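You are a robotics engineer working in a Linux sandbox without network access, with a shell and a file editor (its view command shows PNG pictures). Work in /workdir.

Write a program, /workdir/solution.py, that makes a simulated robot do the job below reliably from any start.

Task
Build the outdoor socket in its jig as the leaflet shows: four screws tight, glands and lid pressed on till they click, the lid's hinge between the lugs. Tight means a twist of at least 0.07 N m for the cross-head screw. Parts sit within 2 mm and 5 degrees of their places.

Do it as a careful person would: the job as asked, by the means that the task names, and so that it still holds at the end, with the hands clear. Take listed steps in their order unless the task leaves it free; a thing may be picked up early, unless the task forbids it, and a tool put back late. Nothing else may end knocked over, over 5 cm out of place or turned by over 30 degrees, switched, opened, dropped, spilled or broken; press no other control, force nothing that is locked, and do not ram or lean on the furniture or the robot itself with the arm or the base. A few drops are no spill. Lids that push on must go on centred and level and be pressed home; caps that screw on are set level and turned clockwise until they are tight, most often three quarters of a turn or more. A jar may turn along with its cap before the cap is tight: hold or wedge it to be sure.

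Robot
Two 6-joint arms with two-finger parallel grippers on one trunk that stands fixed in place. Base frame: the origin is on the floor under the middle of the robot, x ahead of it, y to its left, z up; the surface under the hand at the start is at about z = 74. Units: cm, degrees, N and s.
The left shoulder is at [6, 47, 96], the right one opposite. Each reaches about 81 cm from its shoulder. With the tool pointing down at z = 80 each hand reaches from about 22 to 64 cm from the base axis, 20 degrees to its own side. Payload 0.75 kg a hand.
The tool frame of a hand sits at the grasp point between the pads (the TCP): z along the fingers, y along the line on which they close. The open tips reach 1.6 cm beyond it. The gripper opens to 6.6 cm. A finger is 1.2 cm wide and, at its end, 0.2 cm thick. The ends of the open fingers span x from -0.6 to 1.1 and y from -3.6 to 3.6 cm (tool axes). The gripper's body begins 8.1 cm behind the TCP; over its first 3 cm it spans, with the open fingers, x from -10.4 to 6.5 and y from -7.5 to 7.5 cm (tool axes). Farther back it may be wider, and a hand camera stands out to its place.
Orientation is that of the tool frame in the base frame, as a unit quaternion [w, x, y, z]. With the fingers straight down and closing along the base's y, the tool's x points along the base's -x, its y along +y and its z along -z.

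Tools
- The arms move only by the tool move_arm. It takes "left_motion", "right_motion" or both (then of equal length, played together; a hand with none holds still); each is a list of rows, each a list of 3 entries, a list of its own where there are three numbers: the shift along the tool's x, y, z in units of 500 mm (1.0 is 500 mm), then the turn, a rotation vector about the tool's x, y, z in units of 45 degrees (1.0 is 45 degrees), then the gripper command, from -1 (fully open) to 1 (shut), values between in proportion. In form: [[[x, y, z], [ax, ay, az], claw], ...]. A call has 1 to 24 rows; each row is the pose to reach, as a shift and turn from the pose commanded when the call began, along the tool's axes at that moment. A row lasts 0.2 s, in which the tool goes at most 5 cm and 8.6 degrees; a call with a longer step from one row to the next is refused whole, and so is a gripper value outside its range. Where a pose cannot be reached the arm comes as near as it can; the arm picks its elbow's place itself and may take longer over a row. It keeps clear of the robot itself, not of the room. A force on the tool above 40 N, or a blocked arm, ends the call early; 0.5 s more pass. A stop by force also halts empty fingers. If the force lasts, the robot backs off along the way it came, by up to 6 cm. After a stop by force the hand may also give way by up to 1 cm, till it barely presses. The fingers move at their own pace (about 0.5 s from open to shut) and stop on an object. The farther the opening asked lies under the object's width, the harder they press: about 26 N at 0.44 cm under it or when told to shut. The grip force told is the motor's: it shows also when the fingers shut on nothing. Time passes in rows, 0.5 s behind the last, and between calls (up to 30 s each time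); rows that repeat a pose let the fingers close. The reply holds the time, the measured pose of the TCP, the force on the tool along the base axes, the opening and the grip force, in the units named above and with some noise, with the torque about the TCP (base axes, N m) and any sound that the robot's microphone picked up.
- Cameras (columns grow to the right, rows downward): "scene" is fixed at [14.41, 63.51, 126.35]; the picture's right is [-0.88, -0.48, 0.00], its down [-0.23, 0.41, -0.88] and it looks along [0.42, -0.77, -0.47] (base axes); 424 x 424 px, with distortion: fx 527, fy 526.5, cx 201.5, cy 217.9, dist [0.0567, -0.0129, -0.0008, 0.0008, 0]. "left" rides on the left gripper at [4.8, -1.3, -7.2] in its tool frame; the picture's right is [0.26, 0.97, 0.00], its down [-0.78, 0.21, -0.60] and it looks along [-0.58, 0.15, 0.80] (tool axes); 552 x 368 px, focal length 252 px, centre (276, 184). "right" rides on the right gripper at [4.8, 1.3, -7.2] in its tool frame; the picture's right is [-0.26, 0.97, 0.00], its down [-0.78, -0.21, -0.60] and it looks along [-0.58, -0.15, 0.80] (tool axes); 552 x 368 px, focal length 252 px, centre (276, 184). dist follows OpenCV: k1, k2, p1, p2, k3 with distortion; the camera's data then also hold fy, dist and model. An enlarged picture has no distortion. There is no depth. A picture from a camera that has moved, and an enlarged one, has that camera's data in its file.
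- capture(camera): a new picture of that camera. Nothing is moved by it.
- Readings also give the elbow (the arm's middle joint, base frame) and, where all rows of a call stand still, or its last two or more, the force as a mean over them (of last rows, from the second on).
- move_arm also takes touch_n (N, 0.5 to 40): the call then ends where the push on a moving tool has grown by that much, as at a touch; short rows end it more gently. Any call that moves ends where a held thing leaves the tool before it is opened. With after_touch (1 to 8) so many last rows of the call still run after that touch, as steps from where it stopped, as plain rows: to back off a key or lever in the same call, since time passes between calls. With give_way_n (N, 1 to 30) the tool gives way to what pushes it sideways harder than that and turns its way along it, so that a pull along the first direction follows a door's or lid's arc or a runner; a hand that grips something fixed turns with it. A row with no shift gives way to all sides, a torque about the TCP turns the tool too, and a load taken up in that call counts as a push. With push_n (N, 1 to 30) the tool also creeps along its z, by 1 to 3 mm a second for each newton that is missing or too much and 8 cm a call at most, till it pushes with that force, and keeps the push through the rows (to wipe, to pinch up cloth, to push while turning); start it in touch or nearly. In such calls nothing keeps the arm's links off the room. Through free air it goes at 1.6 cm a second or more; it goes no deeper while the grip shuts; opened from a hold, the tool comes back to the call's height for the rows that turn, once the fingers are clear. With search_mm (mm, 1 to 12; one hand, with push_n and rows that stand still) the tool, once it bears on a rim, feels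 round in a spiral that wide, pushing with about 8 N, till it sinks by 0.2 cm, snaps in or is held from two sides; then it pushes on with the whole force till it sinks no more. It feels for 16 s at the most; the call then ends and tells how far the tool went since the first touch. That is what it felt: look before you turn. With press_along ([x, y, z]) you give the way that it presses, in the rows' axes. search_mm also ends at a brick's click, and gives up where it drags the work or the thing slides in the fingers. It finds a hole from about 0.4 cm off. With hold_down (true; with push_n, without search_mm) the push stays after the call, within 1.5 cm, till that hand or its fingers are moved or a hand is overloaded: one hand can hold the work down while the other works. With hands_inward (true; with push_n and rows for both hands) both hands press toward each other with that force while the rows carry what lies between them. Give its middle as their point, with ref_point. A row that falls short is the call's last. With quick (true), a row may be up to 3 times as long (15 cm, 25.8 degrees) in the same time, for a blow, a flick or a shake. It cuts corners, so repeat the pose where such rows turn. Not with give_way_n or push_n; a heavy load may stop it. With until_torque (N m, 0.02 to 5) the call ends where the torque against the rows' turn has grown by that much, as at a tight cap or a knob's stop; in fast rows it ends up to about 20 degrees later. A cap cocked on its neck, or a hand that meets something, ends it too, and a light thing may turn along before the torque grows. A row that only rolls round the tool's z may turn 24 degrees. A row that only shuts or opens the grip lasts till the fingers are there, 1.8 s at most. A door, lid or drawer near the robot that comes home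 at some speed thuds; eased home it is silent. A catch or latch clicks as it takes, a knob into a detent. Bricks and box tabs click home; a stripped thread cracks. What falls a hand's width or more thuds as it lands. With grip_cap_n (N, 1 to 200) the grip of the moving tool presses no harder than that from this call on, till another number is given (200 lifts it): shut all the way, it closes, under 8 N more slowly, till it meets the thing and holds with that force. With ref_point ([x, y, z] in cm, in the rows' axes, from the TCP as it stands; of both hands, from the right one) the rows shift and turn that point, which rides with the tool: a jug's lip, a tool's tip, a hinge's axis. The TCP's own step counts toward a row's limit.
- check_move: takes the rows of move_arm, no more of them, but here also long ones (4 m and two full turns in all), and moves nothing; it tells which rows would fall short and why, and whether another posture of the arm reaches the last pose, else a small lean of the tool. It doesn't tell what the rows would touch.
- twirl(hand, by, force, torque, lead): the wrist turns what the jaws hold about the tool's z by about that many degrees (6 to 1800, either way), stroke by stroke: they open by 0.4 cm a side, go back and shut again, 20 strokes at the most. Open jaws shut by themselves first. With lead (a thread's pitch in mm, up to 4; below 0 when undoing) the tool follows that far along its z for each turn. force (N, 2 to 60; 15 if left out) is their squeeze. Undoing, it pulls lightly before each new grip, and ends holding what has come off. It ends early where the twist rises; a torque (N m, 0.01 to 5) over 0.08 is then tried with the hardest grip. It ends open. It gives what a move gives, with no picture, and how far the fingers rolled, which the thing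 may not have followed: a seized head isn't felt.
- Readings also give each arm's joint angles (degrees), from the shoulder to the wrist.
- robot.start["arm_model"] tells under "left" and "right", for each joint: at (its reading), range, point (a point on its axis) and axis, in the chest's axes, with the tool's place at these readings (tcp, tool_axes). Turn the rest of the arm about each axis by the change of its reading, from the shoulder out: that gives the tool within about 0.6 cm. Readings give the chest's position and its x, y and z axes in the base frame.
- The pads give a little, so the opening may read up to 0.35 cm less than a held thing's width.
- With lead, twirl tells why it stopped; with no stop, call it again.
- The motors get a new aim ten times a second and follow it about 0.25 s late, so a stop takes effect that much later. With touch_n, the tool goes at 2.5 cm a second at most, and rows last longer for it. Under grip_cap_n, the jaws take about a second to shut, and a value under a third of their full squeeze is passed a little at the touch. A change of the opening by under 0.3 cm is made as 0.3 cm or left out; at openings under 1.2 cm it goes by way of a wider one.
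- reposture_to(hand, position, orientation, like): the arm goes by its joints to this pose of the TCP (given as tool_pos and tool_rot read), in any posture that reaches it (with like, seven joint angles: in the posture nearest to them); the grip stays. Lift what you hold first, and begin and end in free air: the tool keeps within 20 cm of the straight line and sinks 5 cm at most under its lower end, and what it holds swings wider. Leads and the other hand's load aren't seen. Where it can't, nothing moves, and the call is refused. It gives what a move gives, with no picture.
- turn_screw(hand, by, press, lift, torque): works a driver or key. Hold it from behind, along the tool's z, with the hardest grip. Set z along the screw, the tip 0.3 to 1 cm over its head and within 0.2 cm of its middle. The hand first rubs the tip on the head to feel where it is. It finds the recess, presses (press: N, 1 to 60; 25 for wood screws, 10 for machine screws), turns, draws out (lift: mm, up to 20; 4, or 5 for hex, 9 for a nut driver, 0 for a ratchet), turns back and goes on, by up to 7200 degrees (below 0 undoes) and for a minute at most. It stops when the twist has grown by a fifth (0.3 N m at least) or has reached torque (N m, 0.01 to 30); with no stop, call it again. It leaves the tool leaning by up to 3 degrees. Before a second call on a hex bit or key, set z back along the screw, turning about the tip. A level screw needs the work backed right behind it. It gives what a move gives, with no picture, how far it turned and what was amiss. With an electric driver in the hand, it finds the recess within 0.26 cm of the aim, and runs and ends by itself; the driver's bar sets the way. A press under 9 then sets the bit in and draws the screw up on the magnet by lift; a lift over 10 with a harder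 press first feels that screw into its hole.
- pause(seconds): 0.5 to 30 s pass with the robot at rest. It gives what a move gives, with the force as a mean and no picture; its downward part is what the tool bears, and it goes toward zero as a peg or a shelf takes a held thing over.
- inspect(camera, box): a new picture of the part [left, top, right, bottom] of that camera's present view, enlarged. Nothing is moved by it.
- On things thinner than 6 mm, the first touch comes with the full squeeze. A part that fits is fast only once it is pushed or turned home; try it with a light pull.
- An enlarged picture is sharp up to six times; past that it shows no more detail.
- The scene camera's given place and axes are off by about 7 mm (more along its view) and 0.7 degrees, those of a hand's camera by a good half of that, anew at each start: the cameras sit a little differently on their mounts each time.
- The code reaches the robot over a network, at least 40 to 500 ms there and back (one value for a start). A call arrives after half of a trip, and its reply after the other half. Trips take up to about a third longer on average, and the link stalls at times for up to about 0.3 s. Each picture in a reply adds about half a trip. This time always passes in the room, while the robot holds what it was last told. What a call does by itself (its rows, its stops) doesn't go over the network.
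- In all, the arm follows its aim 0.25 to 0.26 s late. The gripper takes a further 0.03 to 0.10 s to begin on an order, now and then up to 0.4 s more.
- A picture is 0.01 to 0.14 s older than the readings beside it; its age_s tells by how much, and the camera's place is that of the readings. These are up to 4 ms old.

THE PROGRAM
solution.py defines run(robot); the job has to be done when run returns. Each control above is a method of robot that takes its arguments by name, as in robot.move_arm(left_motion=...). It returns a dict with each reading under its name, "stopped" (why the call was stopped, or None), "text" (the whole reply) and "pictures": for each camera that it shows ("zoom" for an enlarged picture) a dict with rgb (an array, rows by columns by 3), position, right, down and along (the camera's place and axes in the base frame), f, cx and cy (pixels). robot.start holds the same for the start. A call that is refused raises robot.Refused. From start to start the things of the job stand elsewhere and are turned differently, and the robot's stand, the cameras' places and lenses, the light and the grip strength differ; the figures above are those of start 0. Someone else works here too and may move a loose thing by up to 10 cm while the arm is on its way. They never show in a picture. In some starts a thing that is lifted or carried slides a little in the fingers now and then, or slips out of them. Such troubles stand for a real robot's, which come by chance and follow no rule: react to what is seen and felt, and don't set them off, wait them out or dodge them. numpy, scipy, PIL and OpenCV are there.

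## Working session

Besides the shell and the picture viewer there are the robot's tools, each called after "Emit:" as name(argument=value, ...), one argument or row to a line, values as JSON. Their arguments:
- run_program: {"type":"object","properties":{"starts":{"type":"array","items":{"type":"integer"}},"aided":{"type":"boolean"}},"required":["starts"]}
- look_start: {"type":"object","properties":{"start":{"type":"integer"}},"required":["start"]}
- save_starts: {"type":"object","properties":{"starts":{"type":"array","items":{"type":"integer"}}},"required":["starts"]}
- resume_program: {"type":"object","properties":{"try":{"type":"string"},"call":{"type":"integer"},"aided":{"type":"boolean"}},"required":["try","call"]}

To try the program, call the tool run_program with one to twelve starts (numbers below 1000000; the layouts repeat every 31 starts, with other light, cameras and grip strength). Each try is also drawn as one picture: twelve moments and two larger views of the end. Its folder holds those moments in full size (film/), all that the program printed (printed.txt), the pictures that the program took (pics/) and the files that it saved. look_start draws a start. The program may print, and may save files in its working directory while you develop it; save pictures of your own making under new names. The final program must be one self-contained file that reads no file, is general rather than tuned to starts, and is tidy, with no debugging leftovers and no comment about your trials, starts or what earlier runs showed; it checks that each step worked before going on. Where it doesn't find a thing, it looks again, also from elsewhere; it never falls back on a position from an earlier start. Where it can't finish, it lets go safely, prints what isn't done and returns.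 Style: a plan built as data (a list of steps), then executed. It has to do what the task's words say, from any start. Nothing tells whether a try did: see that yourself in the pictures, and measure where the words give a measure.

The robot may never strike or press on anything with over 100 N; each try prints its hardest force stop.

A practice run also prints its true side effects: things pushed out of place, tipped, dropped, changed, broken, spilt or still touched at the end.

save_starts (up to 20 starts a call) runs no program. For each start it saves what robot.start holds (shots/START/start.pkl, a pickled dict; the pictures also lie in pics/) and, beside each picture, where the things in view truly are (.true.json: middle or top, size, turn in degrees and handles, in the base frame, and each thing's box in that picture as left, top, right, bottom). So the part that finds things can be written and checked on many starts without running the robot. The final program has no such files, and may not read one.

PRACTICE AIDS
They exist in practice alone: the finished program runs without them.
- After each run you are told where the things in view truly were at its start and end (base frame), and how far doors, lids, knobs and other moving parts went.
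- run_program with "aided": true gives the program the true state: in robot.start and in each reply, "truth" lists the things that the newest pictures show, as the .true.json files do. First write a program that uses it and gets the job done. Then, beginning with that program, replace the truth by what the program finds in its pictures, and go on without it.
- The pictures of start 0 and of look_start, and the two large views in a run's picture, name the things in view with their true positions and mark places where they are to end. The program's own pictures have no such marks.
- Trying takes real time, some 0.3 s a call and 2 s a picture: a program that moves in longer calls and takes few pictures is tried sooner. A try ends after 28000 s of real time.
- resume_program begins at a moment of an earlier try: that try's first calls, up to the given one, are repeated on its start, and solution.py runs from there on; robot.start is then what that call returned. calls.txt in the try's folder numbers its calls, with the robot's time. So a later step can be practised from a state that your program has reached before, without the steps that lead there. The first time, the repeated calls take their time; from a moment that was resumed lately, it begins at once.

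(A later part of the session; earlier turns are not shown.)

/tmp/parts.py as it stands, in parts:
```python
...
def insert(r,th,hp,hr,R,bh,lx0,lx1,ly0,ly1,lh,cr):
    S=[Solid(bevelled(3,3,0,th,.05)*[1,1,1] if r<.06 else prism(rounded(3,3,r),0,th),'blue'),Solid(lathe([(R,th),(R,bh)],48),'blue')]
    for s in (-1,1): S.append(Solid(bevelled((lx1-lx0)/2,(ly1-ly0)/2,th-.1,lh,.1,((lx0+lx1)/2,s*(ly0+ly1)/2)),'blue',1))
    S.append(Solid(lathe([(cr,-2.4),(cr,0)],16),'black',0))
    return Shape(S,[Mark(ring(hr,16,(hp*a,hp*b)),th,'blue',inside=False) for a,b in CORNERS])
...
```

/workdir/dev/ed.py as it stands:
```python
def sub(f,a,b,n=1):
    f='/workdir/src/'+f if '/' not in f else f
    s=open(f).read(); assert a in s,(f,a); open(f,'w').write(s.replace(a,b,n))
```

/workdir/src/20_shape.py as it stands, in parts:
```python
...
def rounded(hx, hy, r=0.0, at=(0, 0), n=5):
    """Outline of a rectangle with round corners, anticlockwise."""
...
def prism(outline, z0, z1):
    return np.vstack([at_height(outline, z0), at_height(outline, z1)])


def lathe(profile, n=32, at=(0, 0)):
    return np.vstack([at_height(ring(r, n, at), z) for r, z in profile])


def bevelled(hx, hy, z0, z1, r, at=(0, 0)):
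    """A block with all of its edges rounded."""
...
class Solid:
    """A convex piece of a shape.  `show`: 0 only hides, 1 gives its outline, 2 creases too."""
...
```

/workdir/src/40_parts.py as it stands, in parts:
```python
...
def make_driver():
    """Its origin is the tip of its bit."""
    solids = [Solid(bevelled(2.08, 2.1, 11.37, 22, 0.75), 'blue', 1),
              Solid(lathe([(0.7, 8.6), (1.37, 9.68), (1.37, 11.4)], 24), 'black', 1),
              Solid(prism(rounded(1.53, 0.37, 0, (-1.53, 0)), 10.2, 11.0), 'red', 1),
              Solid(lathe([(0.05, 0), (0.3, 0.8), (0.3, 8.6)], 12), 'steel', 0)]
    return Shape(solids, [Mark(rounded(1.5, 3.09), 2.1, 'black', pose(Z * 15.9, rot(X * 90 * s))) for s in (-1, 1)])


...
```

```bash
cd /workdir && cat src/80_hands.py src/83_driver.py src/85_job.py; cat dev/tail.py dev/mk.py dev/e13.py dev/e14.py
```

```text
# ---------------------------------------------------------------- picking up and setting down

RELAYS = [(x, y) for x in (29, 32, 35, 38, 41, 44) for y in range(-18, 19, 3)]


class Hands(Eyes):
    """Picks parts up, and passes them from hand to hand or from grip to grip by way of the table."""

    def risk(self, arm, part, grip, T, obstacles, seated=False):
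        """How awkward it is for an arm to hold a part at T, coming down its axis; inf if it cannot."""
        drop, lift, opening = (grip.drop, part.lift, grip.loose) if seated else (0, 3.0, grip.opening)
        q = arm.solve(T @ pose(Z * drop) @ grip.T, spare=2)
        above = None if q is None else arm.solve(T @ pose(Z * lift) @ grip.T, q, spare=2)
        if above is None or np.abs(above - q).max() > 45:
            return np.inf
        balls = np.vstack([self.balls(arm, p, opening, False) for p in (q, above)])
        tips, body = (self.room(balls[which], obstacles, False) for which in (balls[:, 3] == 0, balls[:, 3] > 0))
        if tips < part.gap or body < 0:
            return np.inf
        cramp = min(np.min(np.minimum(p - JOINT_LOW, JOINT_HIGH - p) / (1, 1, 2, 2, 1, 2)) for p in (q, above))
        straight = min(abs(q[4]), abs(above[4]))
        near = 0.3 / (min(tips, 2) - part.gap + 0.2) + 1 / (min(body, 2.5) + 0.3) - 0.35
        return near + 3 / min(cramp, 15) + max(20 - straight, 0) / 10 + 2 * drop ** 2

    def choices(self, part, poses, seated=False):
        """Each (risk, arm, grip, pose) with which the part can be held in one of these poses, the best first."""
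        obstacles = self.placed(part)
        found = [(self.risk(arm, part, grip, T, obstacles, seated) + grip.cost / 2, arm, grip, T)
                 for arm in self.arms for T in poses for grip in part.grips]
        return sorted((f for f in found if f[0] < np.inf), key=lambda f: f[0])

    def relays(self, part):
        """Free places on the table that both hands reach."""
        def space(place):
            ball = np.array([[*place, TABLE + 5, 0]])
            return min([6.0] + [t.shape.distance(apply(inv(t.T), ball[:, :3] - Z * h))[0] - part.radius
                                for t in self.placed(part) for h in (4.5, 2)])

        def rank(place):
            far = max(norm(arm.shoulder[:2] - place) for arm in self.arms)
            return max(far - 56, 0) + 2 * (6 - space(place)) + 0.05 * norm(part.T[:2, 3] - place)

        best = []
        for place in sorted(RELAYS, key=rank):
            if space(place) > 1.5 and all(norm(np.subtract(place, p)) > 5 for p in best):
                best.append(place)
        return [flat(*place, TABLE - part.shape.low[2]) for place in best[:4]]

    def plan(self, part):
        """The next move with a part: the arm, the grip, the pose to bring it to, and whether that is its seat."""
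        seats = part.alike(self.jig.T @ part.seat)
        if not part.round:
            seats = seats[:1]
        firsts = self.choices(part, part.alike(part.T))
        lasts = self.choices(part, seats, True)
        if not firsts or not lasts:
            raise Trouble('no grip will do for the ' + part.name)
        ends = {}
        for risk, arm, grip, T in lasts:
            ends.setdefault((arm, grip), (risk, T))
        plans = [(risk + ends[arm, grip][0], arm, grip, T, ends[arm, grip][1], True)
                 for risk, arm, grip, T in firsts if (arm, grip) in ends]
        best = min(plans, key=lambda p: p[0], default=(np.inf,))
        starts = {}
        for risk, arm, grip, T in firsts:
            starts.setdefault((arm, grip), (risk, T))
        obstacles = self.placed(part)

        def cheapest(options, poses, bound):
            """The best of these ways to hold the part that also works in one of the poses."""
            found = (bound,)
            for (arm, grip), (risk, T) in options.items():
                for place in poses if risk + grip.cost / 2 + 0.35 < found[0] else ():
                    total = risk + grip.cost / 2 + self.risk(arm, part, grip, place, obstacles)
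                    if total < found[0]:
                        found = (total, arm, grip, T, place)
            return found

        for place in self.relays(part) if part.colour else ():
            for yaw in np.arange(0, 1 if part.round else part.period, 15):
                poses = part.alike(place @ turned(Z * yaw))[::2 if part.round else 1]
                onward = cheapest(ends, poses, best[0] - firsts[0][0] - 0.5)
                there = cheapest(starts, poses, best[0] - onward[0] - 0.2) if len(onward) > 1 else ()
                if len(there) > 1:
                    best = (there[0] + onward[0] + 0.2, *there[1:], False)
        if len(best) == 1:
            raise Trouble('there is no way to bring the %s to its place' % part.name)
        _, arm, grip, start, goal, last = best
        grip = copy.copy(grip)
        grip.T = inv(part.T) @ start @ grip.T
        return arm, grip, goal @ inv(start) @ part.T, last

    def pick(self, arm, part, grip):
        """Takes hold of a part and lifts it.  Gives False if it lies elsewhere than was thought."""
        def above(height):
            return part.T @ grip.T @ pose(-Z * height / math.cos(math.radians(grip.lean)))

        depth = part.shape.high[2] - apply(grip.T, TIP)[2]
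        before = part.T
        hover = above(depth + 2.5)
        arm.jaws(grip.opening)
        self.travel(arm, hover if arm.solve(hover) is not None else pose(Z * 3) @ part.T @ grip.T)
        if any(held is part for held, _ in self.stand.holds) and not self.locate(arm, self.stand, 1.0, 8):
            self.stand.put(None)
            return False
        if not self.locate(arm, part, 1.0, 8):
            part.put(None)
            return False
        moved = untwist(inv(before) @ part.T)
        if norm(moved[:3]) > 2.5 or abs(moved[5]) > 20 or self.risk(arm, part, grip, part.T, self.placed(part)) == np.inf:
            return False
        for _ in range(4):
            arm.go(above(depth + 0.6), rest=2)
            if not self.locate(arm, part, 0.1):
                return False
            if norm(arm.off(above(depth + 0.6))) < 0.3:
                break
        goal = part.T @ grip.T
        rise = TABLE + 0.15 - apply(goal, hand_cloud(grip.opening, arm.sign)[:, :3])[:, 2].min()
        if rise > 0.15:
            arm.settle(pose(Z * (rise + 0.15)) @ goal, within=0.15, depth=0.15)
            arm.feel(pose(Z * (rise - 0.15)) @ goal, -Z, 0.6, step=0.12)
        else:
            arm.settle(goal, goal[:3, 2], within=0.15, depth=0.1, tries=8)
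        tool = arm.T
        arm.jaws(0, part.squeeze)
        if abs(arm.width - grip.width + 0.1) > min(0.4, grip.width / 2):
            arm.jaws(grip.opening)
            arm.go(above(depth + 2))
            return False
        arm.held, arm.grip, arm.grasped = part, inv(tool) @ part.T, arm.width
        arm.grip[1, 3] = inv(grip.T)[1, 3]
        for thing in self.things:
            thing.hold([h for h in thing.holds if thing is not part and h[0] is not part])
        arm.go(pose(Z * 3) @ arm.T, step=0.6, rest=2)
        self.regard(arm, 0.15, 2)
        return True

    def release(self, arm, opening):
        part, arm.held = arm.held, None
        part.T = arm.T @ arm.grip
        arm.jaws(opening)
        return part

    def set_down(self, arm, grip, T):
        """Sets the held part on the table."""
        part = arm.held
        self.travel(arm, pose(Z * 3) @ T @ inv(arm.grip))
        self.regard(arm)
        tool, foot = T @ inv(arm.grip), apply(arm.grip, Z * part.shape.low[2])
        arm.go(pose(Z * 1.0) @ tool, step=0.5)
        arm.feel(tool, -Z, 1.2, foot)
        arm.push([np.zeros(3)])
        self.release(arm, grip.opening)
        part.T, part.height = levelled(part.T, T[2, 3]), T[2, 3]
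        arm.go(pose(Z * 3.5) @ arm.T, rest=2)
        if not self.locate(arm, part, 0.5, 8):
            part.put(None)

    def fetch(self, part):
        """Gets a part into a hand that can seat it.  Gives that arm, the grip and the seat."""
        for _ in range(8):
            self.search([self.stand if any(held is part for held, _ in self.stand.holds) else part])
            arm, grip, goal, last = self.plan(part)
            if not self.pick(arm, part, grip):
                continue
            if last:
                return arm, grip, goal
            self.set_down(arm, grip, goal)
        raise Trouble('could not get hold of the ' + part.name)

# ---------------------------------------------------------------- the electric driver

DRIVER_GRIPS = [Grip(4.2, 6.0, z, 0, 82, True, 0.4, 0, z / 10) for z in (15.5, 17, 18.5)]


class Driving(Hands):
    """Works the electric driver.  The hand holds it from the side, so that its camera sees the bit."""

    def comfort(self, arm, poses, opening, obstacles):
        """How much room the joints and the hand have in these tool poses; below 0 if they will not do."""
        q, least = arm.solve(poses[0]), 3.0
        for T in poses:
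            q = None if q is None else arm.solve(T, q)
            if q is None:
                return -9.0
            cramp = np.min(np.minimum(q - JOINT_LOW, JOINT_HIGH - q) / (1, 1, 2, 2, 1, 2))
            least = min(least, (cramp - 2) / 4, (abs(q[4]) - 15) / 8, self.room(self.balls(arm, q, opening, False), obstacles))
        return least

    def take_driver(self):
        driver = self.driver

        def poses(grip):
            T = driver.T @ grip.T
            return [T, T @ pose(-Z * 7), pose(Z * 8.5) @ T]

        def merit(arm, grip):
            return self.comfort(arm, poses(grip), grip.opening, self.placed(driver)) - grip.cost

        self.search([driver])
        arm, grip = max(itertools.product(self.arms, DRIVER_GRIPS), key=lambda way: merit(*way))
        print(arm.side, [merit(arm, g) + g.cost for g in DRIVER_GRIPS])  # DEV
        arm.jaws(grip.opening)
        self.travel(arm, arm.solve(poses(grip)[1], arm.solve(poses(grip)[0])))
        if not self.locate(arm, driver, 1.0, 8):
            raise Trouble('the driver does not show')
        driver.hold([])
        for back in (5, 3.2):
            arm.go(driver.T @ grip.T @ pose(-Z * back), rest=2)
            self.locate(arm, driver, 0.2)
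        T = driver.T @ grip.T
        arm.settle(T, T[:3, 2], within=0.12, depth=0.12)
        tool = arm.T
        arm.jaws(0)
        arm.held, arm.grip, arm.grasped = driver, inv(tool) @ driver.T, arm.width
        arm.go(pose(Z * 8.5) @ tool, step=0.7, rest=2)
        return arm

    def stance(self, arm, tip):
        """The driver's pose with its bit at that point, turned so that the arm has most room."""
        def merit(T):
            return self.comfort(arm, [pose(Z * h) @ T @ inv(arm.grip) for h in (0, 5)], arm.width, obstacles) - abs(yaw_of(T)) / 200

        obstacles = self.placed()
        return max((flat(*tip, heading) for heading in range(-60, 91, 10)), key=merit)

# ---------------------------------------------------------------- the job

class Job(Driving):
    """The steps of the leaflet."""

    def survey(self):
        self.search(self.things[:8])

    def sight_jig(self, arm, tool):
        """Corrects the hand's pose by the jig, from a place near `tool` where the held part hides little of it."""
        def merit(T):
            q = arm.solve(T, goal, spare=1)
            if q is None or self.room(self.balls(arm, q, arm.width), self.placed()) < 1.5:
                return -np.inf
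            view = inv(T @ arm.camera)
            points = apply(view @ self.jig.T, self.jig.spots)
            shapes = [(make_fingers(round(arm.width, 2)), inv(arm.camera)), (arm.held.shape, inv(arm.camera) @ arm.grip)]
            shown = arm.lens.holds(arm.lens.pixels(points)) & (cast(shapes, points)[2] < 0)
            return min(shown.mean(), 0.6) - 0.006 * arm.apart(q, goal)

        goal = arm.line(tool, q=arm.solve(tool))[-1]
        views = [pose((x, y, z)) @ tool for x in (-8, -4, -2, 0, 2, 4) for y in (-8, -4, 0, 4, 8) for z in (0, 3)]
        for T in sorted(views, key=merit, reverse=True)[:3]:
            self.travel(arm, arm.solve(T, goal))
            if self.locate(arm, self.jig, sure=0.5):
                return
        raise Trouble('the jig does not show')

    def line_up(self, arm, seat, height, reference, within=0.08):
        """Brings the held part to rest on the axis of its seat, that far from it."""
        part, way = arm.held, -seat[:3, 2]
        for attempt in range(6):
            self.regard(arm)
            if not self.locate(arm, reference, sure=0.45):
                raise Trouble('the %s does not show' % reference.name)
            T, point = seat @ pose(Z * height) @ inv(arm.grip), apply(arm.grip, Z * part.shape.low[2])
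            off = arm.off(T, point)
            print('  line up', off.round(2), rotvec(arm.T @ inv(T)).round(1))  # DEV
            if arm.near(T, way, point, within * (1.2 + attempt / 4), 0.25) and norm(rotvec(arm.T @ inv(T))) < 1.2:
                return T, point
            arm.settle(T, way, point, within * (1 + attempt / 4))
        raise Trouble('the %s cannot be lined up' % part.name)

    def bring(self, part):
        """Fetches a part and holds it before its seat."""
        arm, grip, seat = self.fetch(part)
        tool = seat @ pose(Z * part.lift) @ inv(arm.grip)
        self.sight_jig(arm, tool)
        self.travel(arm, tool)
        return arm, grip, seat

    def leave(self, arm, grip, seat, away=4.0):
        """Lets go of a part at its seat and backs off."""
        part = self.release(arm, grip.loose)
        part.T, part.fixed = seat, True
        arm.go(pose(seat[:3, 2] * away) @ arm.T, step=0.6, rest=2)
        arm.jaws(OPEN)

    def misfit(self, arm, part, reference):
        """How far a part is seen to lie from its seat: shift and turn in its own axes.  None if it does not show."""
        if not self.locate(arm, reference, sure=0.45):
            return None
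        pic = self.snap(arm, apply(part.T, part.shape.points), 1.0)
        fit = self.match(arm, pic, part, [part.T], 0.6, spread(0.3, 0.3, 4, 4))
        return untwist(inv(part.T) @ arm.T @ arm.camera @ fit.T) if fit.score > 0.45 else None

    def press_home(self, arm, way, point, forces):
        """Pushes ever harder till there is a click."""
        T = arm.T
        for force in forces:
            arm.push([way * force * k for k in (0.7, 0.85, 1)], point, T)
            print('   press', force, arm.off(T, point).round(2), arm.force.round(1))  # DEV
            if 'snap' in arm.heard:
                break
        arm.push([way * force * k for k in (0.6, 0.3, 0)], point, arm.T)
        return 'snap' in arm.heard

    def seat_box(self):
        arm, grip, seat = self.bring(self.box)
        _, point = self.line_up(arm, seat, 5.9, self.jig, 0.1)
        arm.feel(seat @ inv(arm.grip), -Z, 0.4, point, force=5, step=0.4)
        self.leave(arm, grip, seat)
        print(self.misfit(arm, self.box, self.jig))
        self.jig.hold([(self.box, inv(self.jig.T) @ seat)])

    def seat_strip(self):
        arm, grip, seat = self.bring(self.strip)
        self.line_up(arm, seat, 4.0, self.jig, 0.15)
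        self.line_up(arm, seat, grip.drop, self.jig, 0.045)
        self.leave(arm, grip, seat, 5.0)
        print(self.misfit(arm, self.strip, self.box))

    def seat_gland(self, gland):
        arm, grip, seat = self.bring(gland)
        _, point = self.line_up(arm, seat, 1.2, self.jig, 0.06)
        way, arm.heard = -seat[:3, 2], ''
        arm.feel(seat @ inv(arm.grip), way, 0.3, point, force=5)
        print(self.press_home(arm, way, point, (10, 14, 18, 22, 26)))
        self.leave(arm, grip, seat, gland.lift)

    def seat_gasket(self):
        arm, grip, seat = self.bring(self.gasket)
        self.line_up(arm, seat, 1.3, self.jig, 0.12)
        self.line_up(arm, seat, grip.drop, self.jig, 0.06)
        self.leave(arm, grip, seat)
        print(self.misfit(arm, self.gasket, self.jig))
        self.jig.hold(self.jig.holds + [(self.gasket, inv(self.jig.T) @ seat)])

    def seat_insert(self):
        arm, grip, seat = self.bring(self.insert)
        self.line_up(arm, seat, 3.5, self.jig, 0.2)
        _, point = self.line_up(arm, seat, 1.0, self.jig, 0.05)
        arm.feel(seat @ inv(arm.grip), -Z, 0.3, point, force=4)
        self.leave(arm, grip, seat)
        print(self.misfit(arm, self.insert, self.jig))
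        self.jig.hold(self.jig.holds + [(self.insert, inv(self.jig.T) @ seat)])

# ================================================================ DEV
import pickle, base64, zlib
np.set_printoptions(suppress=True, linewidth=200, precision=2)
class Counted:
    def __init__(s, robot, n=0):
        s._r, s.n, s.pics, s.truth, s.clock = robot, n, 0, None, 0
        s.start = robot.start
    def __getattr__(s, k):
        f = getattr(s._r, k)
        if k == 'Refused': return f
        def g(**a):
            s.n += 1
            r = f(**a)
            if k == 'inspect': s.pics += 1
            s.truth = r.get('truth', s.truth); s.clock = r.get('clock', s.clock)
            if k == 'check_move' and 'short' in r['text']: print('  [%d] CHECK' % s.n, r['text'][:400])
            if r.get('stopped'): print('  [%d] STOPPED' % s.n, r['stopped'])
            for l in r['text'].split('\n'):
                if any(w in l.lower() for w in ('sound', 'snap', 'click', 'thud', 'crack', 'heard', 'microphone')): print('  [%d] ' % s.n, l[:200])
            return r
        return g
LOG = []
_match = Eyes.match
def _m(self, arm, pic, thing, guesses, reach, prior):
    fit = _match(self, arm, pic, thing, guesses, reach, prior)
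    if pic.f > arm.lens.f * 1.001 or len(guesses) < 4:
        W = arm.T @ arm.camera @ fit.T; g = min(guesses, key=lambda g: norm(rotvec(inv(g) @ W)))
        print('  [%d p%d] %s sees %s %.2f n%d reach %.1f d' % (self.robot.n, self.robot.pics, arm.side[0], thing.name, fit.score, fit.count, reach), (W - g)[:3, 3], rotvec(W @ inv(g)).round(1))
        names = {id(t.shape): t.name for t in self.things}
        LOG.append(dict(n=self.robot.n, p=self.robot.pics, side=arm.side, name=thing.name, holds=[(h.name, T) for h, T in thing.holds], T=fit.T, score=fit.score, guesses=guesses, reach=reach, prior=prior,
                        others=[(names.get(id(s), round(arm.width, 2)), T) for s, T in self.around(arm, thing, guesses[0])],
                        cam=arm.T @ arm.camera, camera=arm.camera, q=arm.q, truth=self.robot.truth, shift=arm.shift.copy(), tilt=arm.tilt))
    return fit
Eyes.match = _m
def traced(cls, name, show):
    f = getattr(cls, name)
    def g(self, *a, **k):
        r = f(self, *a, **k); print('[%d] %s' % (self.robot.n, name), show(self, r, *a, **k)); return r
    setattr(cls, name, g)
traced(Hands, 'plan', lambda s, r, p: (p.name, r[0].side, r[1].lean, apply(r[1].T, TIP), 'F' if r[1].flipped else 'n', r[2][:2, 3], round(yaw_of(r[2])), (r[2] @ r[1].T)[:3, 2], r[3]))
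traced(Hands, 'pick', lambda s, r, arm, p, g: (r, arm.width, None if not r else untwist(g.T @ arm.grip)))
traced(Arm, 'jaws', lambda s, r, o, *a: (o, s.width))
traced(Arm, 'settle', lambda s, r, T, *a, **k: (s.off(T), rotvec(s.T @ inv(T))))
SET = []
_follow = Arm.follow
def _f(self, path, learn=0.6, rest=1, **o):
    sag, q0 = self.sag.copy(), self.q
    r = _follow(self, path, learn, rest, **o)
    if learn != 0.6: SET.append(dict(n=self.robot.n, side=self.side, path=path[-5:], q0=q0, q=self.q, sag=sag, way=self.way, off=self.off(self.tool(path[-1])), held=self.held and self.held.name))
    return r
Arm.follow = _f
def dump(b):
    idx = lambda t: None if t is None else b.things.index(t)
    return dict(n=b.robot.n, pics=b.robot.pics, start={k: v for k, v in b.robot.start.items()},
                arms=[{k: (idx(v) if k == 'held' else v) for k, v in a.__dict__.items() if k not in ('robot', 'lens')} for a in b.arms],
                things=[dict({k: v for k, v in t.__dict__.items() if k in ('T', 'fixed', 'height', 'done')}, holds=[(idx(h), T) for h, T in t.holds]) for t in b.things],
                extra=getattr(b, 'extra', None))
def mark(b, name):
    d = dump(b); st = d['start'] = {k: v for k, v in d['start'].items() if k != 'truth'}
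    st['pictures'] = {k: {kk: (vv[:1, :1] * 0 if kk == 'rgb' else vv) for kk, vv in v.items()} for k, v in st['pictures'].items()}
    pickle.dump(d, open('at_%s.pkl' % name, 'wb')); print('MARK', name, 'call', b.robot.n, 'clock', b.robot.clock)
def begin(cls, robot, state):
    if state is None: return cls(Counted(robot))
    d = pickle.loads(zlib.decompress(base64.b64decode(state)))
    r = Counted(robot, d['n']); r.start = d['start']
    for v in r.start['pictures'].values(): v['rgb'] = np.zeros((368, 552, 3), np.uint8)
    b = cls(r); b.extra = d['extra']
    for a, s in zip(b.arms, d['arms']):
        a.__dict__.update(s); a.held = None if s['held'] is None else b.things[s['held']]
    for t, s in zip(b.things, d['things']):
        t.__dict__.update(s); t.hold([(b.things[i], T) for i, T in s['holds']])
    return b
def tru(b, name):
    for t in b.robot.truth or []:
        if name in t['name']: print('  TRUTH', t['name'], t['centre'], 'yaw', wrap(t.get('yaw', 0) + 90), 'tilt', t.get('tilt'))
def run(robot):
    b = begin(Job, robot, STATE)
    try: experiment(b)
    except Trouble as e: print('TROUBLE', e)
    finally:
        pickle.dump(LOG, open('log.pkl', 'wb')); pickle.dump(SET, open('set.pkl', 'wb')); mark(b, 'end')
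def again(f, *a, n=3):
    for k in range(n):
        try: return f(*a)
        except Slipped as e: print('SLIP', e)
    raise Trouble('slips')
def near_truth(b, name, p):
    c=[t for t in b.robot.truth or [] if name in t['name']]
    if c:
        t=min(c,key=lambda x:norm(np.subtract(x['centre'][:2],p[:2]))); print('  TRUTH', t['name'], t.get('pivot',t['centre']), 'yaw', t.get('yaw',t.get('now')), 'tilt', t.get('tilt'), t.get('foot_top_z','')); return t
# usage: mk.py experiment.py [RUN_START mark]
import sys,glob,base64,zlib,pickle
s=''.join(open(f).read() for f in sorted(glob.glob('/workdir/src/[1-8]*.py')))+open('/workdir/dev/tail.py').read()+open(sys.argv[1]).read()
st=None
if len(sys.argv)>2:
    f=glob.glob('/workdir/runs/%s*/at_%s.pkl'%(sys.argv[2],sys.argv[3]))[0]; raw=open(f,'rb').read(); st=base64.b64encode(zlib.compress(raw)).decode(); print(f,'call',pickle.loads(raw)['n'])
open('/workdir/solution.py','w').write(s+'\nSTATE=%r\n'%st)
compile(open('/workdir/solution.py').read(),'s','exec')
def experiment(b):
  for s in b.screws:
    for g in s.grips: g.cost+=0.75*g.flipped
  for s in b.screws:
    arm,grip,seat=b.bring(s); near_truth(b,'head screw',seat[:3,3])
    def pics():
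        b.regard(arm); near_truth(b,'head screw',seat[:3,3])
    for k in range(5):
        T,point=b.line_up(arm,seat,0.85,b.jig,0.04); near_truth(b,'head screw',seat[:3,3]); mark(b,'lined'+s.name[-1])
        short=arm.feel(seat@inv(arm.grip),-Z,0.6,point,force=2.5,step=0.25); pics()
        if short<0.3: break
        arm.go(pose(Z*0.3)@T)
    b.leave(arm,grip,seat); b.snap(arm,apply(seat,s.shape.points),0.8); near_truth(b,'head screw',seat[:3,3]); mark(b,'screw'+s.name[-1])
def experiment(b):
    for s in b.screws: s.T=b.jig.T@pose((*s.seat[:2,3],FLANGE+0.8))
    arm=b.take_driver(); tru(b,'electric'); b.snap(arm)
    b.regard(arm,0.15,2); b.snap(arm,apply(arm.T@arm.grip,[[0,0,0]]),1.5); mark(b,'driver')
    s=b.screws[0]; D=b.stance(arm,s.T[:3,3]); print(yaw_of(D))
    b.travel(arm,pose(Z*3)@D@inv(arm.grip)); print(arm.q)
    b.snap(arm); b.locate(arm,b.jig,sure=0.45); b.snap(arm,apply(arm.T@arm.grip,[[0,0,0]]),1.5)
    b.travel(b.left,pose((47,5,86),pointing(-50,36))); b.locate(b.left,b.jig,sure=0.45)
    arm.settle(pose(Z*1)@D@inv(arm.grip),point=arm.grip[:3,3])
    b.locate(arm,b.jig,sure=0.45); b.regard(arm)
    b.snap(arm,apply(arm.T@arm.grip,[[0,0,0]]),1.5); b.snap(arm,apply(arm.T@arm.grip,[[0,0,0],[0,0,9]]),1.); b.snap(b.left,apply(arm.T@arm.grip,[[0,0,0]]),2.5); b.snap(b.left)
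    near_truth(b,'shaft',s.T[:3,3]); print((arm.T@arm.grip)[:3,3],b.jig.T[:3,3]); mark(b,'over')
```

```bash
cd /workdir && cat dev/lib.py dev/v.py dev/t_plan.py dev/t_why.py dev/ed.py; cat dev/e8.py | head -80
```

```text
import glob,sys
sys.path.insert(0,'/workdir/dev')
from u import save,mont,load,truth
import pickle,json,time
import os
for _f in sorted(glob.glob('/workdir/src/*.py')):
    if os.path.basename(_f)<os.environ.get('UPTO','89'): exec(compile(open(_f).read(),_f,'exec'))
np.set_printoptions(suppress=True,linewidth=200,precision=3)
def picfile(run,i):
    f=glob.glob(f'/workdir/runs/{run:03d}_*/pics/{i:03d}_*.png')[0]
    d=json.load(open(f[:-3]+'json')); d['rgb']=cv2.imread(f)[...,::-1].copy(); return Picture(d)
def draw(pic,items,k=2,crop=True,gain=1.0):
    im=cv2.resize(np.clip(pic.rgb*float(gain),0,255).astype(np.uint8),None,fx=k,fy=k,interpolation=cv2.INTER_CUBIC); us=[]
    for i,(sh,T) in enumerate(items):
        o=Outline(pic,sh,T,[x for j,x in enumerate(items) if j!=i],3.0)
        if not len(o.P): continue
        u,n,off,w=o.search(pic,T,3); g=(w*np.exp(-.5*(off/1.)**2)).max(1)
        if i==0: us=u
        for p,q,sg in zip(u,g,o.signed):
            c=((0,255,0) if sg else (0,255,255)) if q>.3 else ((255,0,0) if sg else (255,0,255))
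            x,y=np.round((p+.5)*k-.5).astype(int); im[max(y,0):y+2,max(x,0):x+2]=c
    if crop and len(us):
        a=np.maximum((us.min(0)-15)*k,0).astype(int); b=((us.max(0)+15)*k).astype(int); im=im[a[1]:b[1],a[0]:b[0]]
    return im
def tune(make,par,free,obs,iters=6,widths=(3,1.5,1),step=0.01,verbose=True,prior=None):
    "obs: list of [pic,T,others]; refines poses and the shape's parameters together"
    for it in range(iters):
        wd=widths[min(it*len(widths)//iters,len(widths)-1)]
        sh=make(**par); H=np.eye(len(free))/0.3**2; b=np.zeros(len(free))
        shp=[make(**{**par,k:par[k]+step}) for k in free]; sc=[]
        from scipy.spatial import cKDTree
        for ob in obs:
            pic=ob[0]; f=refine(pic,sh,ob[1],ob[2],widths=(wd,),prior=prior); ob[1]=T=f.T; sc.append(f.score)
            o=Outline(pic,sh,T,ob[2],2.0); u,n,off,w=o.search(pic,T,int(2.5*wd+2))
            near=w*np.exp(-.5*(off/wd)**2); tot=near.sum(1); r=(near*off).sum(1)/np.maximum(tot,1e-9); W=tot/(tot+.25)
            J=o.slopes(pic,T,np.zeros(3)); K=[]
            for s2 in shp:
                o2=Outline(pic,s2,T,ob[2],2.0); u2,n2=o2.project(pic,T)
                dd,ii=cKDTree(np.c_[u2,n2*6]).query(np.c_[u,n*6])
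                K.append(np.where(dd<2.5,np.sum((u2[ii]-u)*unit(n+n2[ii]),1)/step,0))
            K=np.array(K).T; A=(J.T*W)@J+(np.eye(6)*1e-3 if prior is None else prior); B=(J.T*W)@K; Ai=inv(A)
            H+=(K.T*W)@K-B.T@Ai@B; b+=(K.T*W)@r-B.T@Ai@((J.T*W)@r)
        d=np.linalg.solve(H,b)
        for k,x in zip(free,d): par[k]+=float(np.clip(x,-.15,.15))
    if verbose: print({k:round(v,3) for k,v in par.items()},'\n sd',np.sqrt(np.diag(inv(H))),'\n scores',np.round(sc,2))
    return par
def rectify(pic,T,o,a,b,ra,rb,ppc=40,gain=1.,grid=1.):
    "plane o+a*s+b*t in the frame T (camera frame); s to the right, t upward"
    s=np.arange(ra[0],ra[1],1/ppc); t=np.arange(rb[1],rb[0],-1/ppc); S,Tt=np.meshgrid(s,t)
    u=pic.pixels(apply(T,np.array(o)+S[...,None]*np.array(a)+Tt[...,None]*np.array(b))).astype(np.float32)
    im=np.clip(cv2.remap(pic.rgb,u[...,0],u[...,1],cv2.INTER_CUBIC)*float(gain),0,255).astype(np.uint8)
    for x in np.arange(np.ceil(ra[0]/grid)*grid,ra[1],grid):
        i=int(round((x-ra[0])*ppc)); im[::4,min(i,im.shape[1]-1)]=(255,0,0) if abs(x)<1e-6 else (0,255,0); cv2.putText(im,f'{x:g}',(i+1,10),0,.35,(255,255,0))
    for y in np.arange(np.ceil(rb[0]/grid)*grid,rb[1],grid):
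        j=int(round((rb[1]-y)*ppc)); im[min(j,im.shape[0]-1),::4]=(255,0,0) if abs(y)<1e-6 else (0,255,0); cv2.putText(im,f'{y:g}',(0,j-1),0,.35,(255,255,0))
    return im
def rundir(run): return glob.glob(f'/workdir/runs/{run}*')[0]
def zoom(run,p):
    f=[f for f in sorted(glob.glob(rundir(run)+'/pics/*_zoom.png'),key=lambda f:int(f.split('/')[-1].split('_')[0])) if '/000_' not in f]
    n=pickle.load(open(rundir(run)+'/at_end.pkl','rb')).get('pics') or max(log(run))
    f=f[len(f)-n+p-1]
    d=json.load(open(f[:-3]+'json')); d['rgb']=cv2.imread(f)[...,::-1].copy(); return Picture(d)
SH={'jig':'JIG','stand':'STAND','electric driver':'DRIVER','box':'BOX','insert':'INSERT','lid':'LID','gasket':'GASKET','terminal strip':'STRIP','right gland':'GLAND','left gland':'GLAND','tool block':'BLOCK','gasket rest':'REST'}
def shape_of(n): return make_fingers(n) if not isinstance(n,str) else SCREW if 'screw' in n else globals()[SH[n]]
def log(run): return {e['p']:e for e in pickle.load(open(rundir(run)+'/log.pkl','rb'))}
def ob(run,p):
    e=log(run)[p]; return [zoom(run,p),e['T'],[(shape_of(n),T) for n,T in e['others']]]
class Rb: pass
def bench(run,markname='end',cls=None):
    d=pickle.load(open(rundir(run)+'/at_%s.pkl'%markname,'rb')); r=Rb(); r.start=d['start']; r.n=0
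    for v in r.start['pictures'].values(): v['rgb']=np.zeros((368,552,3),np.uint8)
    b=(cls or Job)(r)
    for a,s in zip(b.arms,d['arms']):
        a.__dict__.update(s); a.held=None if s['held'] is None else b.things[s['held']]
    for t,s in zip(b.things,d['things']):
        t.__dict__.update(s); t.hold([(b.things[i],T) for i,T in s['holds']])
    return b
def stand_at(b,e):
    arm=getattr(b,e['side']); arm.shift,arm.tilt,arm.q,arm.camera=e['shift'].copy(),e['tilt'],e['q'],e['camera']
    T=e['cam']@inv(e['camera']); arm.reading=pose(T[:3,3]-arm.shift,arm.tilt.T@T[:3,:3]); return arm

def look_of(e):
    sh=shape_of(e['name']); H=e.get('holds',[])
    return Shape(sh.solids+[s.moved(T) for n,T in H for s in shape_of(n).solids],sh.marks+[s.moved(T) for n,T in H for s in shape_of(n).marks])
def why(b,part,poses,seated,arms=None,show=25):
    rows=[]
    for arm in arms or b.arms:
      for T in poses:
        for g in part.grips:
            drop,lift,op=(g.drop,part.lift,g.loose) if seated else (0,3.,g.opening)
            q=arm.solve(T@pose(Z*drop)@g.T,np.array([0,0,0,0,60,0]),spare=2)
            if q is None: continue
            ab=arm.solve(T@pose(Z*lift)@g.T,q,spare=2)
            B=b.balls(arm,q,op,False); gaps={t.name:round(float(b.room(B,[t],False)),2) for t in b.placed(part)}; gaps['table']=round(float(b.room(B,[],False)),2)
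            k=min(gaps,key=gaps.get)
            if gaps[k]>=gaps['table']: k='table/back'
            rows.append((min(gaps.values()),arm.side[0],g.lean,'F' if g.flipped else 'n',(T@g.T)[:3,2].round(2),(T@g.T)[:3,1].round(2),k,q.round(0),None if ab is None else round(np.abs(ab-q).max())))
    for r in sorted(rows,key=lambda r:-r[0])[:show]: print(*r)
# usage: v.py RUN ncol scale p.. (suffix r = raw)
import sys; sys.path.insert(0,'/workdir/dev')
from lib import *
run=sys.argv[1]; L=log(run); ims=[]; k=float(sys.argv[3])
for a in sys.argv[4:]:
    p=int(a.rstrip('r')); pic=zoom(run,p)
    if a.endswith('r') or p not in L: im=pic.rgb.copy()
    else:
        o=ob(run,p); sh=look_of(L[p])
        im=pic.rgb.copy(); O=Outline(pic,sh,o[1],o[2],4.0)
        if len(O.P):
            u,n,off,w=O.search(pic,o[1],3); g=(w*np.exp(-.5*(off/1.2)**2)).max(1)
            for q,v,sg in zip(u,g,O.signed):
                x,y=np.round(q).astype(int); im[max(y,0):y+2,max(x,0):x+2]=((0,255,0) if sg else (0,255,255)) if v>.3 else ((255,0,0) if sg else (255,0,255))
    if k!=1: im=cv2.resize(im,None,fx=k,fy=k,interpolation=cv2.INTER_AREA if k<1 else cv2.INTER_CUBIC)
    cv2.putText(im,a,(2,12),0,.45,(255,255,0),1); ims.append(im)
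save('/tmp/a.png',mont(ims,int(sys.argv[2])))
import sys; sys.path.insert(0,'/workdir/dev')
from lib import *
class Rb: pass
N={'stand':'screw stand','electric driver':'electric cross screwdriver','box':'large socket box','insert':'large socket insert','lid':'large socket lid','gasket':'large gasket','terminal strip':'terminal strip'}
def world(s,jig):
    rb=Rb(); rb.start=load(s); b=Hands(rb); tr={t['name']:t for t in truth(s)}
    b.jig.T=flat(*jig,PLATE); b.jig.fixed=True
    for t in b.things[1:8]:
        x=tr[N[t.name]]; t.put(flat(*x['centre'][:2],t.height,x['yaw']+90))
    return b
if __name__=='__main__':
  J={s:(50.4,-5) for s in range(31)}; J.update({3:(55.4,-10),8:(55.4,-10),9:(50.4,-15),15:(50.4,-15),30:(50.4,-15),11:(50.4,-10),25:(55.4,-5),28:(55.4,-5)})
  for s in map(int,sys.argv[1:]):
    b=world(s,J[s]); print('start',s,J[s])
    for p in (b.box,b.strip,*b.glands,b.gasket,b.insert,b.lid):
        out='  %-15s'%p.name
        for k in range(4):
            t0=time.time()
            try: arm,g,goal,last=b.plan(p)
            except Trouble as e: out+=str(e); break
            z=(goal@g.T)[:3,2]
            out+=' | %s L%d%s a%.1f d%.1f ->(%.0f %.0f) z%s %.1fs'%(arm.side[0],g.lean,'F' if g.flipped else 'n',norm(apply(g.T,TIP)[:2]),g.drop,*goal[:2,3],z.round(1),time.time()-t0)
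            p.T=goal
            for th in b.things: th.hold([h for h in th.holds if th is not p and h[0] is not p])
            if last: break
        p.T=b.jig.T@p.seat
        print(out,flush=True)
import sys; sys.path.insert(0,'/workdir/dev')
from t_plan import *
def upto(s,J,n):
    b=world(s,J)
    for p in (b.box,b.strip,*b.glands,b.gasket,b.insert,b.lid)[:n]:
        p.T=b.jig.T@p.seat
        for th in b.things: th.hold([h for h in th.holds if th is not p and h[0] is not p])
    return b
if __name__=='__main__':
  b=upto(0,(50.4,-5),5); why(b,b.insert,[b.insert.T],False,show=12)
  print(); b=upto(8,(55.4,-10),3); p=b.glands[1]; why(b,p,p.alike(b.jig.T@p.seat),True,show=12)
  print(); b=upto(15,(50.4,-15),2); p=b.glands[0]; why(b,p,p.alike(b.jig.T@p.seat),True,show=12); print(b.stand.T[:3,3],b.driver.T[:3,3])
def sub(f,a,b,n=1):
    f='/workdir/src/'+f if '/' not in f else f
    s=open(f).read(); assert a in s,(f,a); open(f,'w').write(s.replace(a,b,n))
def experiment(b):
    arm=b.right; s=b.screws[0]
    b.travel(b.left,pose((38,-9,82),pointing(-75,38)))
    b.locate(b.left,b.stand,1.0,8); b.locate(arm,b.stand,.2); b.locate(arm,s,.2)
    def pics(own=False):
        if own: b.snap(arm,apply(s.T,[[0,0,0]]),1.5)
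        b.snap(b.left,apply(s.T,[[0,0,0.8]]),2.0)
        t=b.robot.truth
        sc=min((x for x in t if 'head screw' in x['name']),key=lambda x:norm(np.subtract(x['centre'][:2],s.T[:2,3])))
        sh=[x for x in t if 'shaft' in x['name']]
        print('   screw',sc['centre'],sc['yaw'],sc['tilt'],'tip',sh and (sh[0]['pivot'],sh[0]['now']),'off',arm.off(T,point),'F',arm.force)
    arm.grip=arm.grip@pose((0.2,0,0)); point=arm.grip[:3,3]
    D=pose(s.T[:3,3],levelled(arm.T@arm.grip)); T=pose((-0.03,0.03,0))@D@inv(arm.grip)
    arm.settle(pose(Z*.4)@T,point=point,within=0.05); pics(True); mark(b,'aligned')
    arm.settle(pose(Z*.0)@T,point=point,within=0.05,tries=1); pics()
    for f in (2,4,6):
        arm.push([-Z*f*k for k in (0.7,0.85,1)],point,pose(-Z*0.05)@T); pics()
    for f in (3,0):
        arm.push([-Z*f],point); pics()
    here=arm.T
    for h in (0.3,0.6,1.0,1.6,2.4):
        arm.go(pose(Z*h)@here,step=0.15,rest=2); pics()
    mark(b,'lifted')
```

```bash
cd /workdir && export OMP_NUM_THREADS=1 OPENBLAS_NUM_THREADS=1 && cat > /tmp/ed1.py <<'EOF'
import sys; sys.path.insert(0,'/workdir/dev')
from ed import sub
sub('40_parts.py','''    solids = [Solid(bevelled(2.08, 2.1, 11.37, 22, 0.75), 'blue', 1),
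              Solid(lathe([(0.7, 8.6), (1.37, 9.68), (1.37, 11.4)], 24), 'black', 1),
              Solid(prism(rounded(1.53, 0.37, 0, (-1.53, 0)), 10.2, 11.0), 'red', 1),
              Solid(lathe([(0.05, 0), (0.3, 0.8), (0.3, 8.6)], 12), 'steel', 0)]
''','''    solids = [Solid(bevelled(2.1, 2.06, 11.41, 22, 0.57), 'blue', 1),
              Solid(lathe([(0.7, 8.6), (1.49, 9.68), (1.49, 11.4)], 24), 'black', 1),
              Solid(bevelled(1.57, 0.394, 10.11, 11.0, 0.1, (-1.57, 0)), 'red', 1),
              Solid(lathe([(0.08, 0), (0.29, 0.72), (0.29, 2.1)], 24), 'black', 1),
              Solid(lathe([(0.34, 2.1), (0.34, 8.6)], 24), 'black', 1)]
''')
sub('80_hands.py','''        return near + 3 / min(cramp, 15) + max(20 - straight, 0) / 10 + 2 * drop ** 2''','''        return near + 3 / min(cramp, 15) + max(20 - straight, 0) / 10 + seated * max(45 - q[2], 0) / 20 + 2 * drop ** 2''')
EOF
python3 /tmp/ed1.py; cat runs/042*/printed.txt | tail -40; ls runs/042*/pics | tail -20; cat dev/u.py
```

```text
right [np.float64(2.801501750946045), np.float64(2.820377826690674), np.float64(2.929564952850342)]
[574] jaws (6.0, 5.98)
  [578 p1] r sees electric driver 0.89 n260 reach 3.5 d [-0.96  2.42  0.03] [2.5 1.  3.8]
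  [580 p2] r sees electric driver 0.94 n249 reach 0.6 d [ 0.02 -0.14 -0.04] [-0.1  0.1 -0.5]
  [582 p3] r sees electric driver 0.98 n264 reach 0.5 d [ 0.03 -0.14 -0.02] [-0.1 -0.  -0.3]
[583] settle (array([-0.04, -0.01, -0.1 ]), array([ 0.21,  0.29, -0.1 ]))
[585] jaws (0, 4.18)
  TRUTH electric cross screwdriver [60.2, -20.5, 97.5] yaw 2.0 tilt 1
  TRUTH electric cross screwdriver shaft [60.4, -20.6, 87.1] yaw 90.0 tilt None
  [588 p5] r sees electric driver 0.92 n292 reach 0.3 d [ 0.41 -0.09  0.04] [-0.3 -1.4 -0.2]
MARK driver call 589 clock 984.0
0.0
[ 60.34 -37.82  61.16 -93.    60.19 -66.85]
  [593 p8] r sees jig 0.85 n626 reach 3.0 d [0.08 0.78 0.42] [-0.  -1.2  2.5]
  [598 p10] l sees jig 0.65 n838 reach 2.7 d [-0.25  0.01  0.15] [-0.9  1.1  0.6]
[604] settle (array([ 0.27, -0.41,  0.09]), array([ 0.1 , -0.21, -0.49]))
  [605 p11] r sees jig 0.91 n647 reach 0.4 d [-0.14  0.07 -0.04] [0.1 0.3 0.2]
  [606 p12] r sees electric driver 0.93 n295 reach 0.2 d [ 0.03  0.01 -0.05] [ 0.  -0.1 -0.1]
  TRUTH electric cross screwdriver shaft [53.4, -3.1, 83.0] yaw 0.2 tilt None 
[53.37 -2.81 82.9 ] [50.62 -4.66 75.4 ]
MARK over call 610 clock 1014.6
MARK end call 610 clock 1014.6
653_zoom.json
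653_zoom.png
654_zoom.json
654_zoom.png
655_zoom.json
655_zoom.png
660_zoom.json
660_zoom.png
667_zoom.json
667_zoom.png
668_zoom.json
668_zoom.png
669_zoom.json
669_zoom.png
670_zoom.json
670_zoom.png
671_zoom.json
671_zoom.png
672_zoom.json
672_zoom.png
import numpy as np, cv2, pickle, json
def load(s): return pickle.load(open(f'/workdir/shots/{s}/start.pkl','rb'))
def truth(s):
    th={}
    for c in ('scene','left','right'):
        for t in json.load(open(f'/workdir/shots/{s}/pics/000_{c}.true.json'))['things']:
            th[(t['name'],tuple(t['centre']))]=t
    return list(th.values())
def proj(p,X):
    X=np.asarray(X,float); d=X-np.asarray(p['position'])
    z=d@np.asarray(p['along']); x=d@np.asarray(p['right'])/z; y=d@np.asarray(p['down'])/z
    if 'dist' in p:
        k1,k2,p1,p2,k3=p['dist']; r2=x*x+y*y; g=1+k1*r2+k2*r2*r2+k3*r2**3
        x,y=x*g+2*p1*x*y+p2*(r2+2*x*x), y*g+p1*(r2+2*y*y)+2*p2*x*y
    return np.stack([p['f']*x+p['cx'],p.get('fy',p['f'])*y+p['cy']],-1)
def ortho(p,z,x0,x1,y0,y1,ppc):
    xs=np.arange(x1,x0,-1/ppc); ys=np.arange(y1,y0,-1/ppc)
    Y,X=np.meshgrid(ys,xs)
    uv=proj(p,np.stack([X,Y,np.full_like(X,z)],-1)).astype(np.float32)
    return cv2.remap(p['rgb'],uv[...,0],uv[...,1],cv2.INTER_CUBIC)
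def save(n,rgb): cv2.imwrite(n,rgb[...,::-1])
def mont(ims,n):
    h=max(i.shape[0] for i in ims); w=max(i.shape[1] for i in ims)
    ims=[np.pad(i,((0,h-i.shape[0]),(0,w-i.shape[1]),(0,0))) for i in ims]
    while len(ims)%n: ims.append(np.zeros_like(ims[0]))
    return np.vstack([np.hstack(ims[r:r+n]) for r in range(0,len(ims),n)])
```

```bash
cd /workdir && export OMP_NUM_THREADS=1 OPENBLAS_NUM_THREADS=1 && python3 dev/v.py 042 3 1 6r 8r 11 12r 13r 14r
```

```text
(no output)
```

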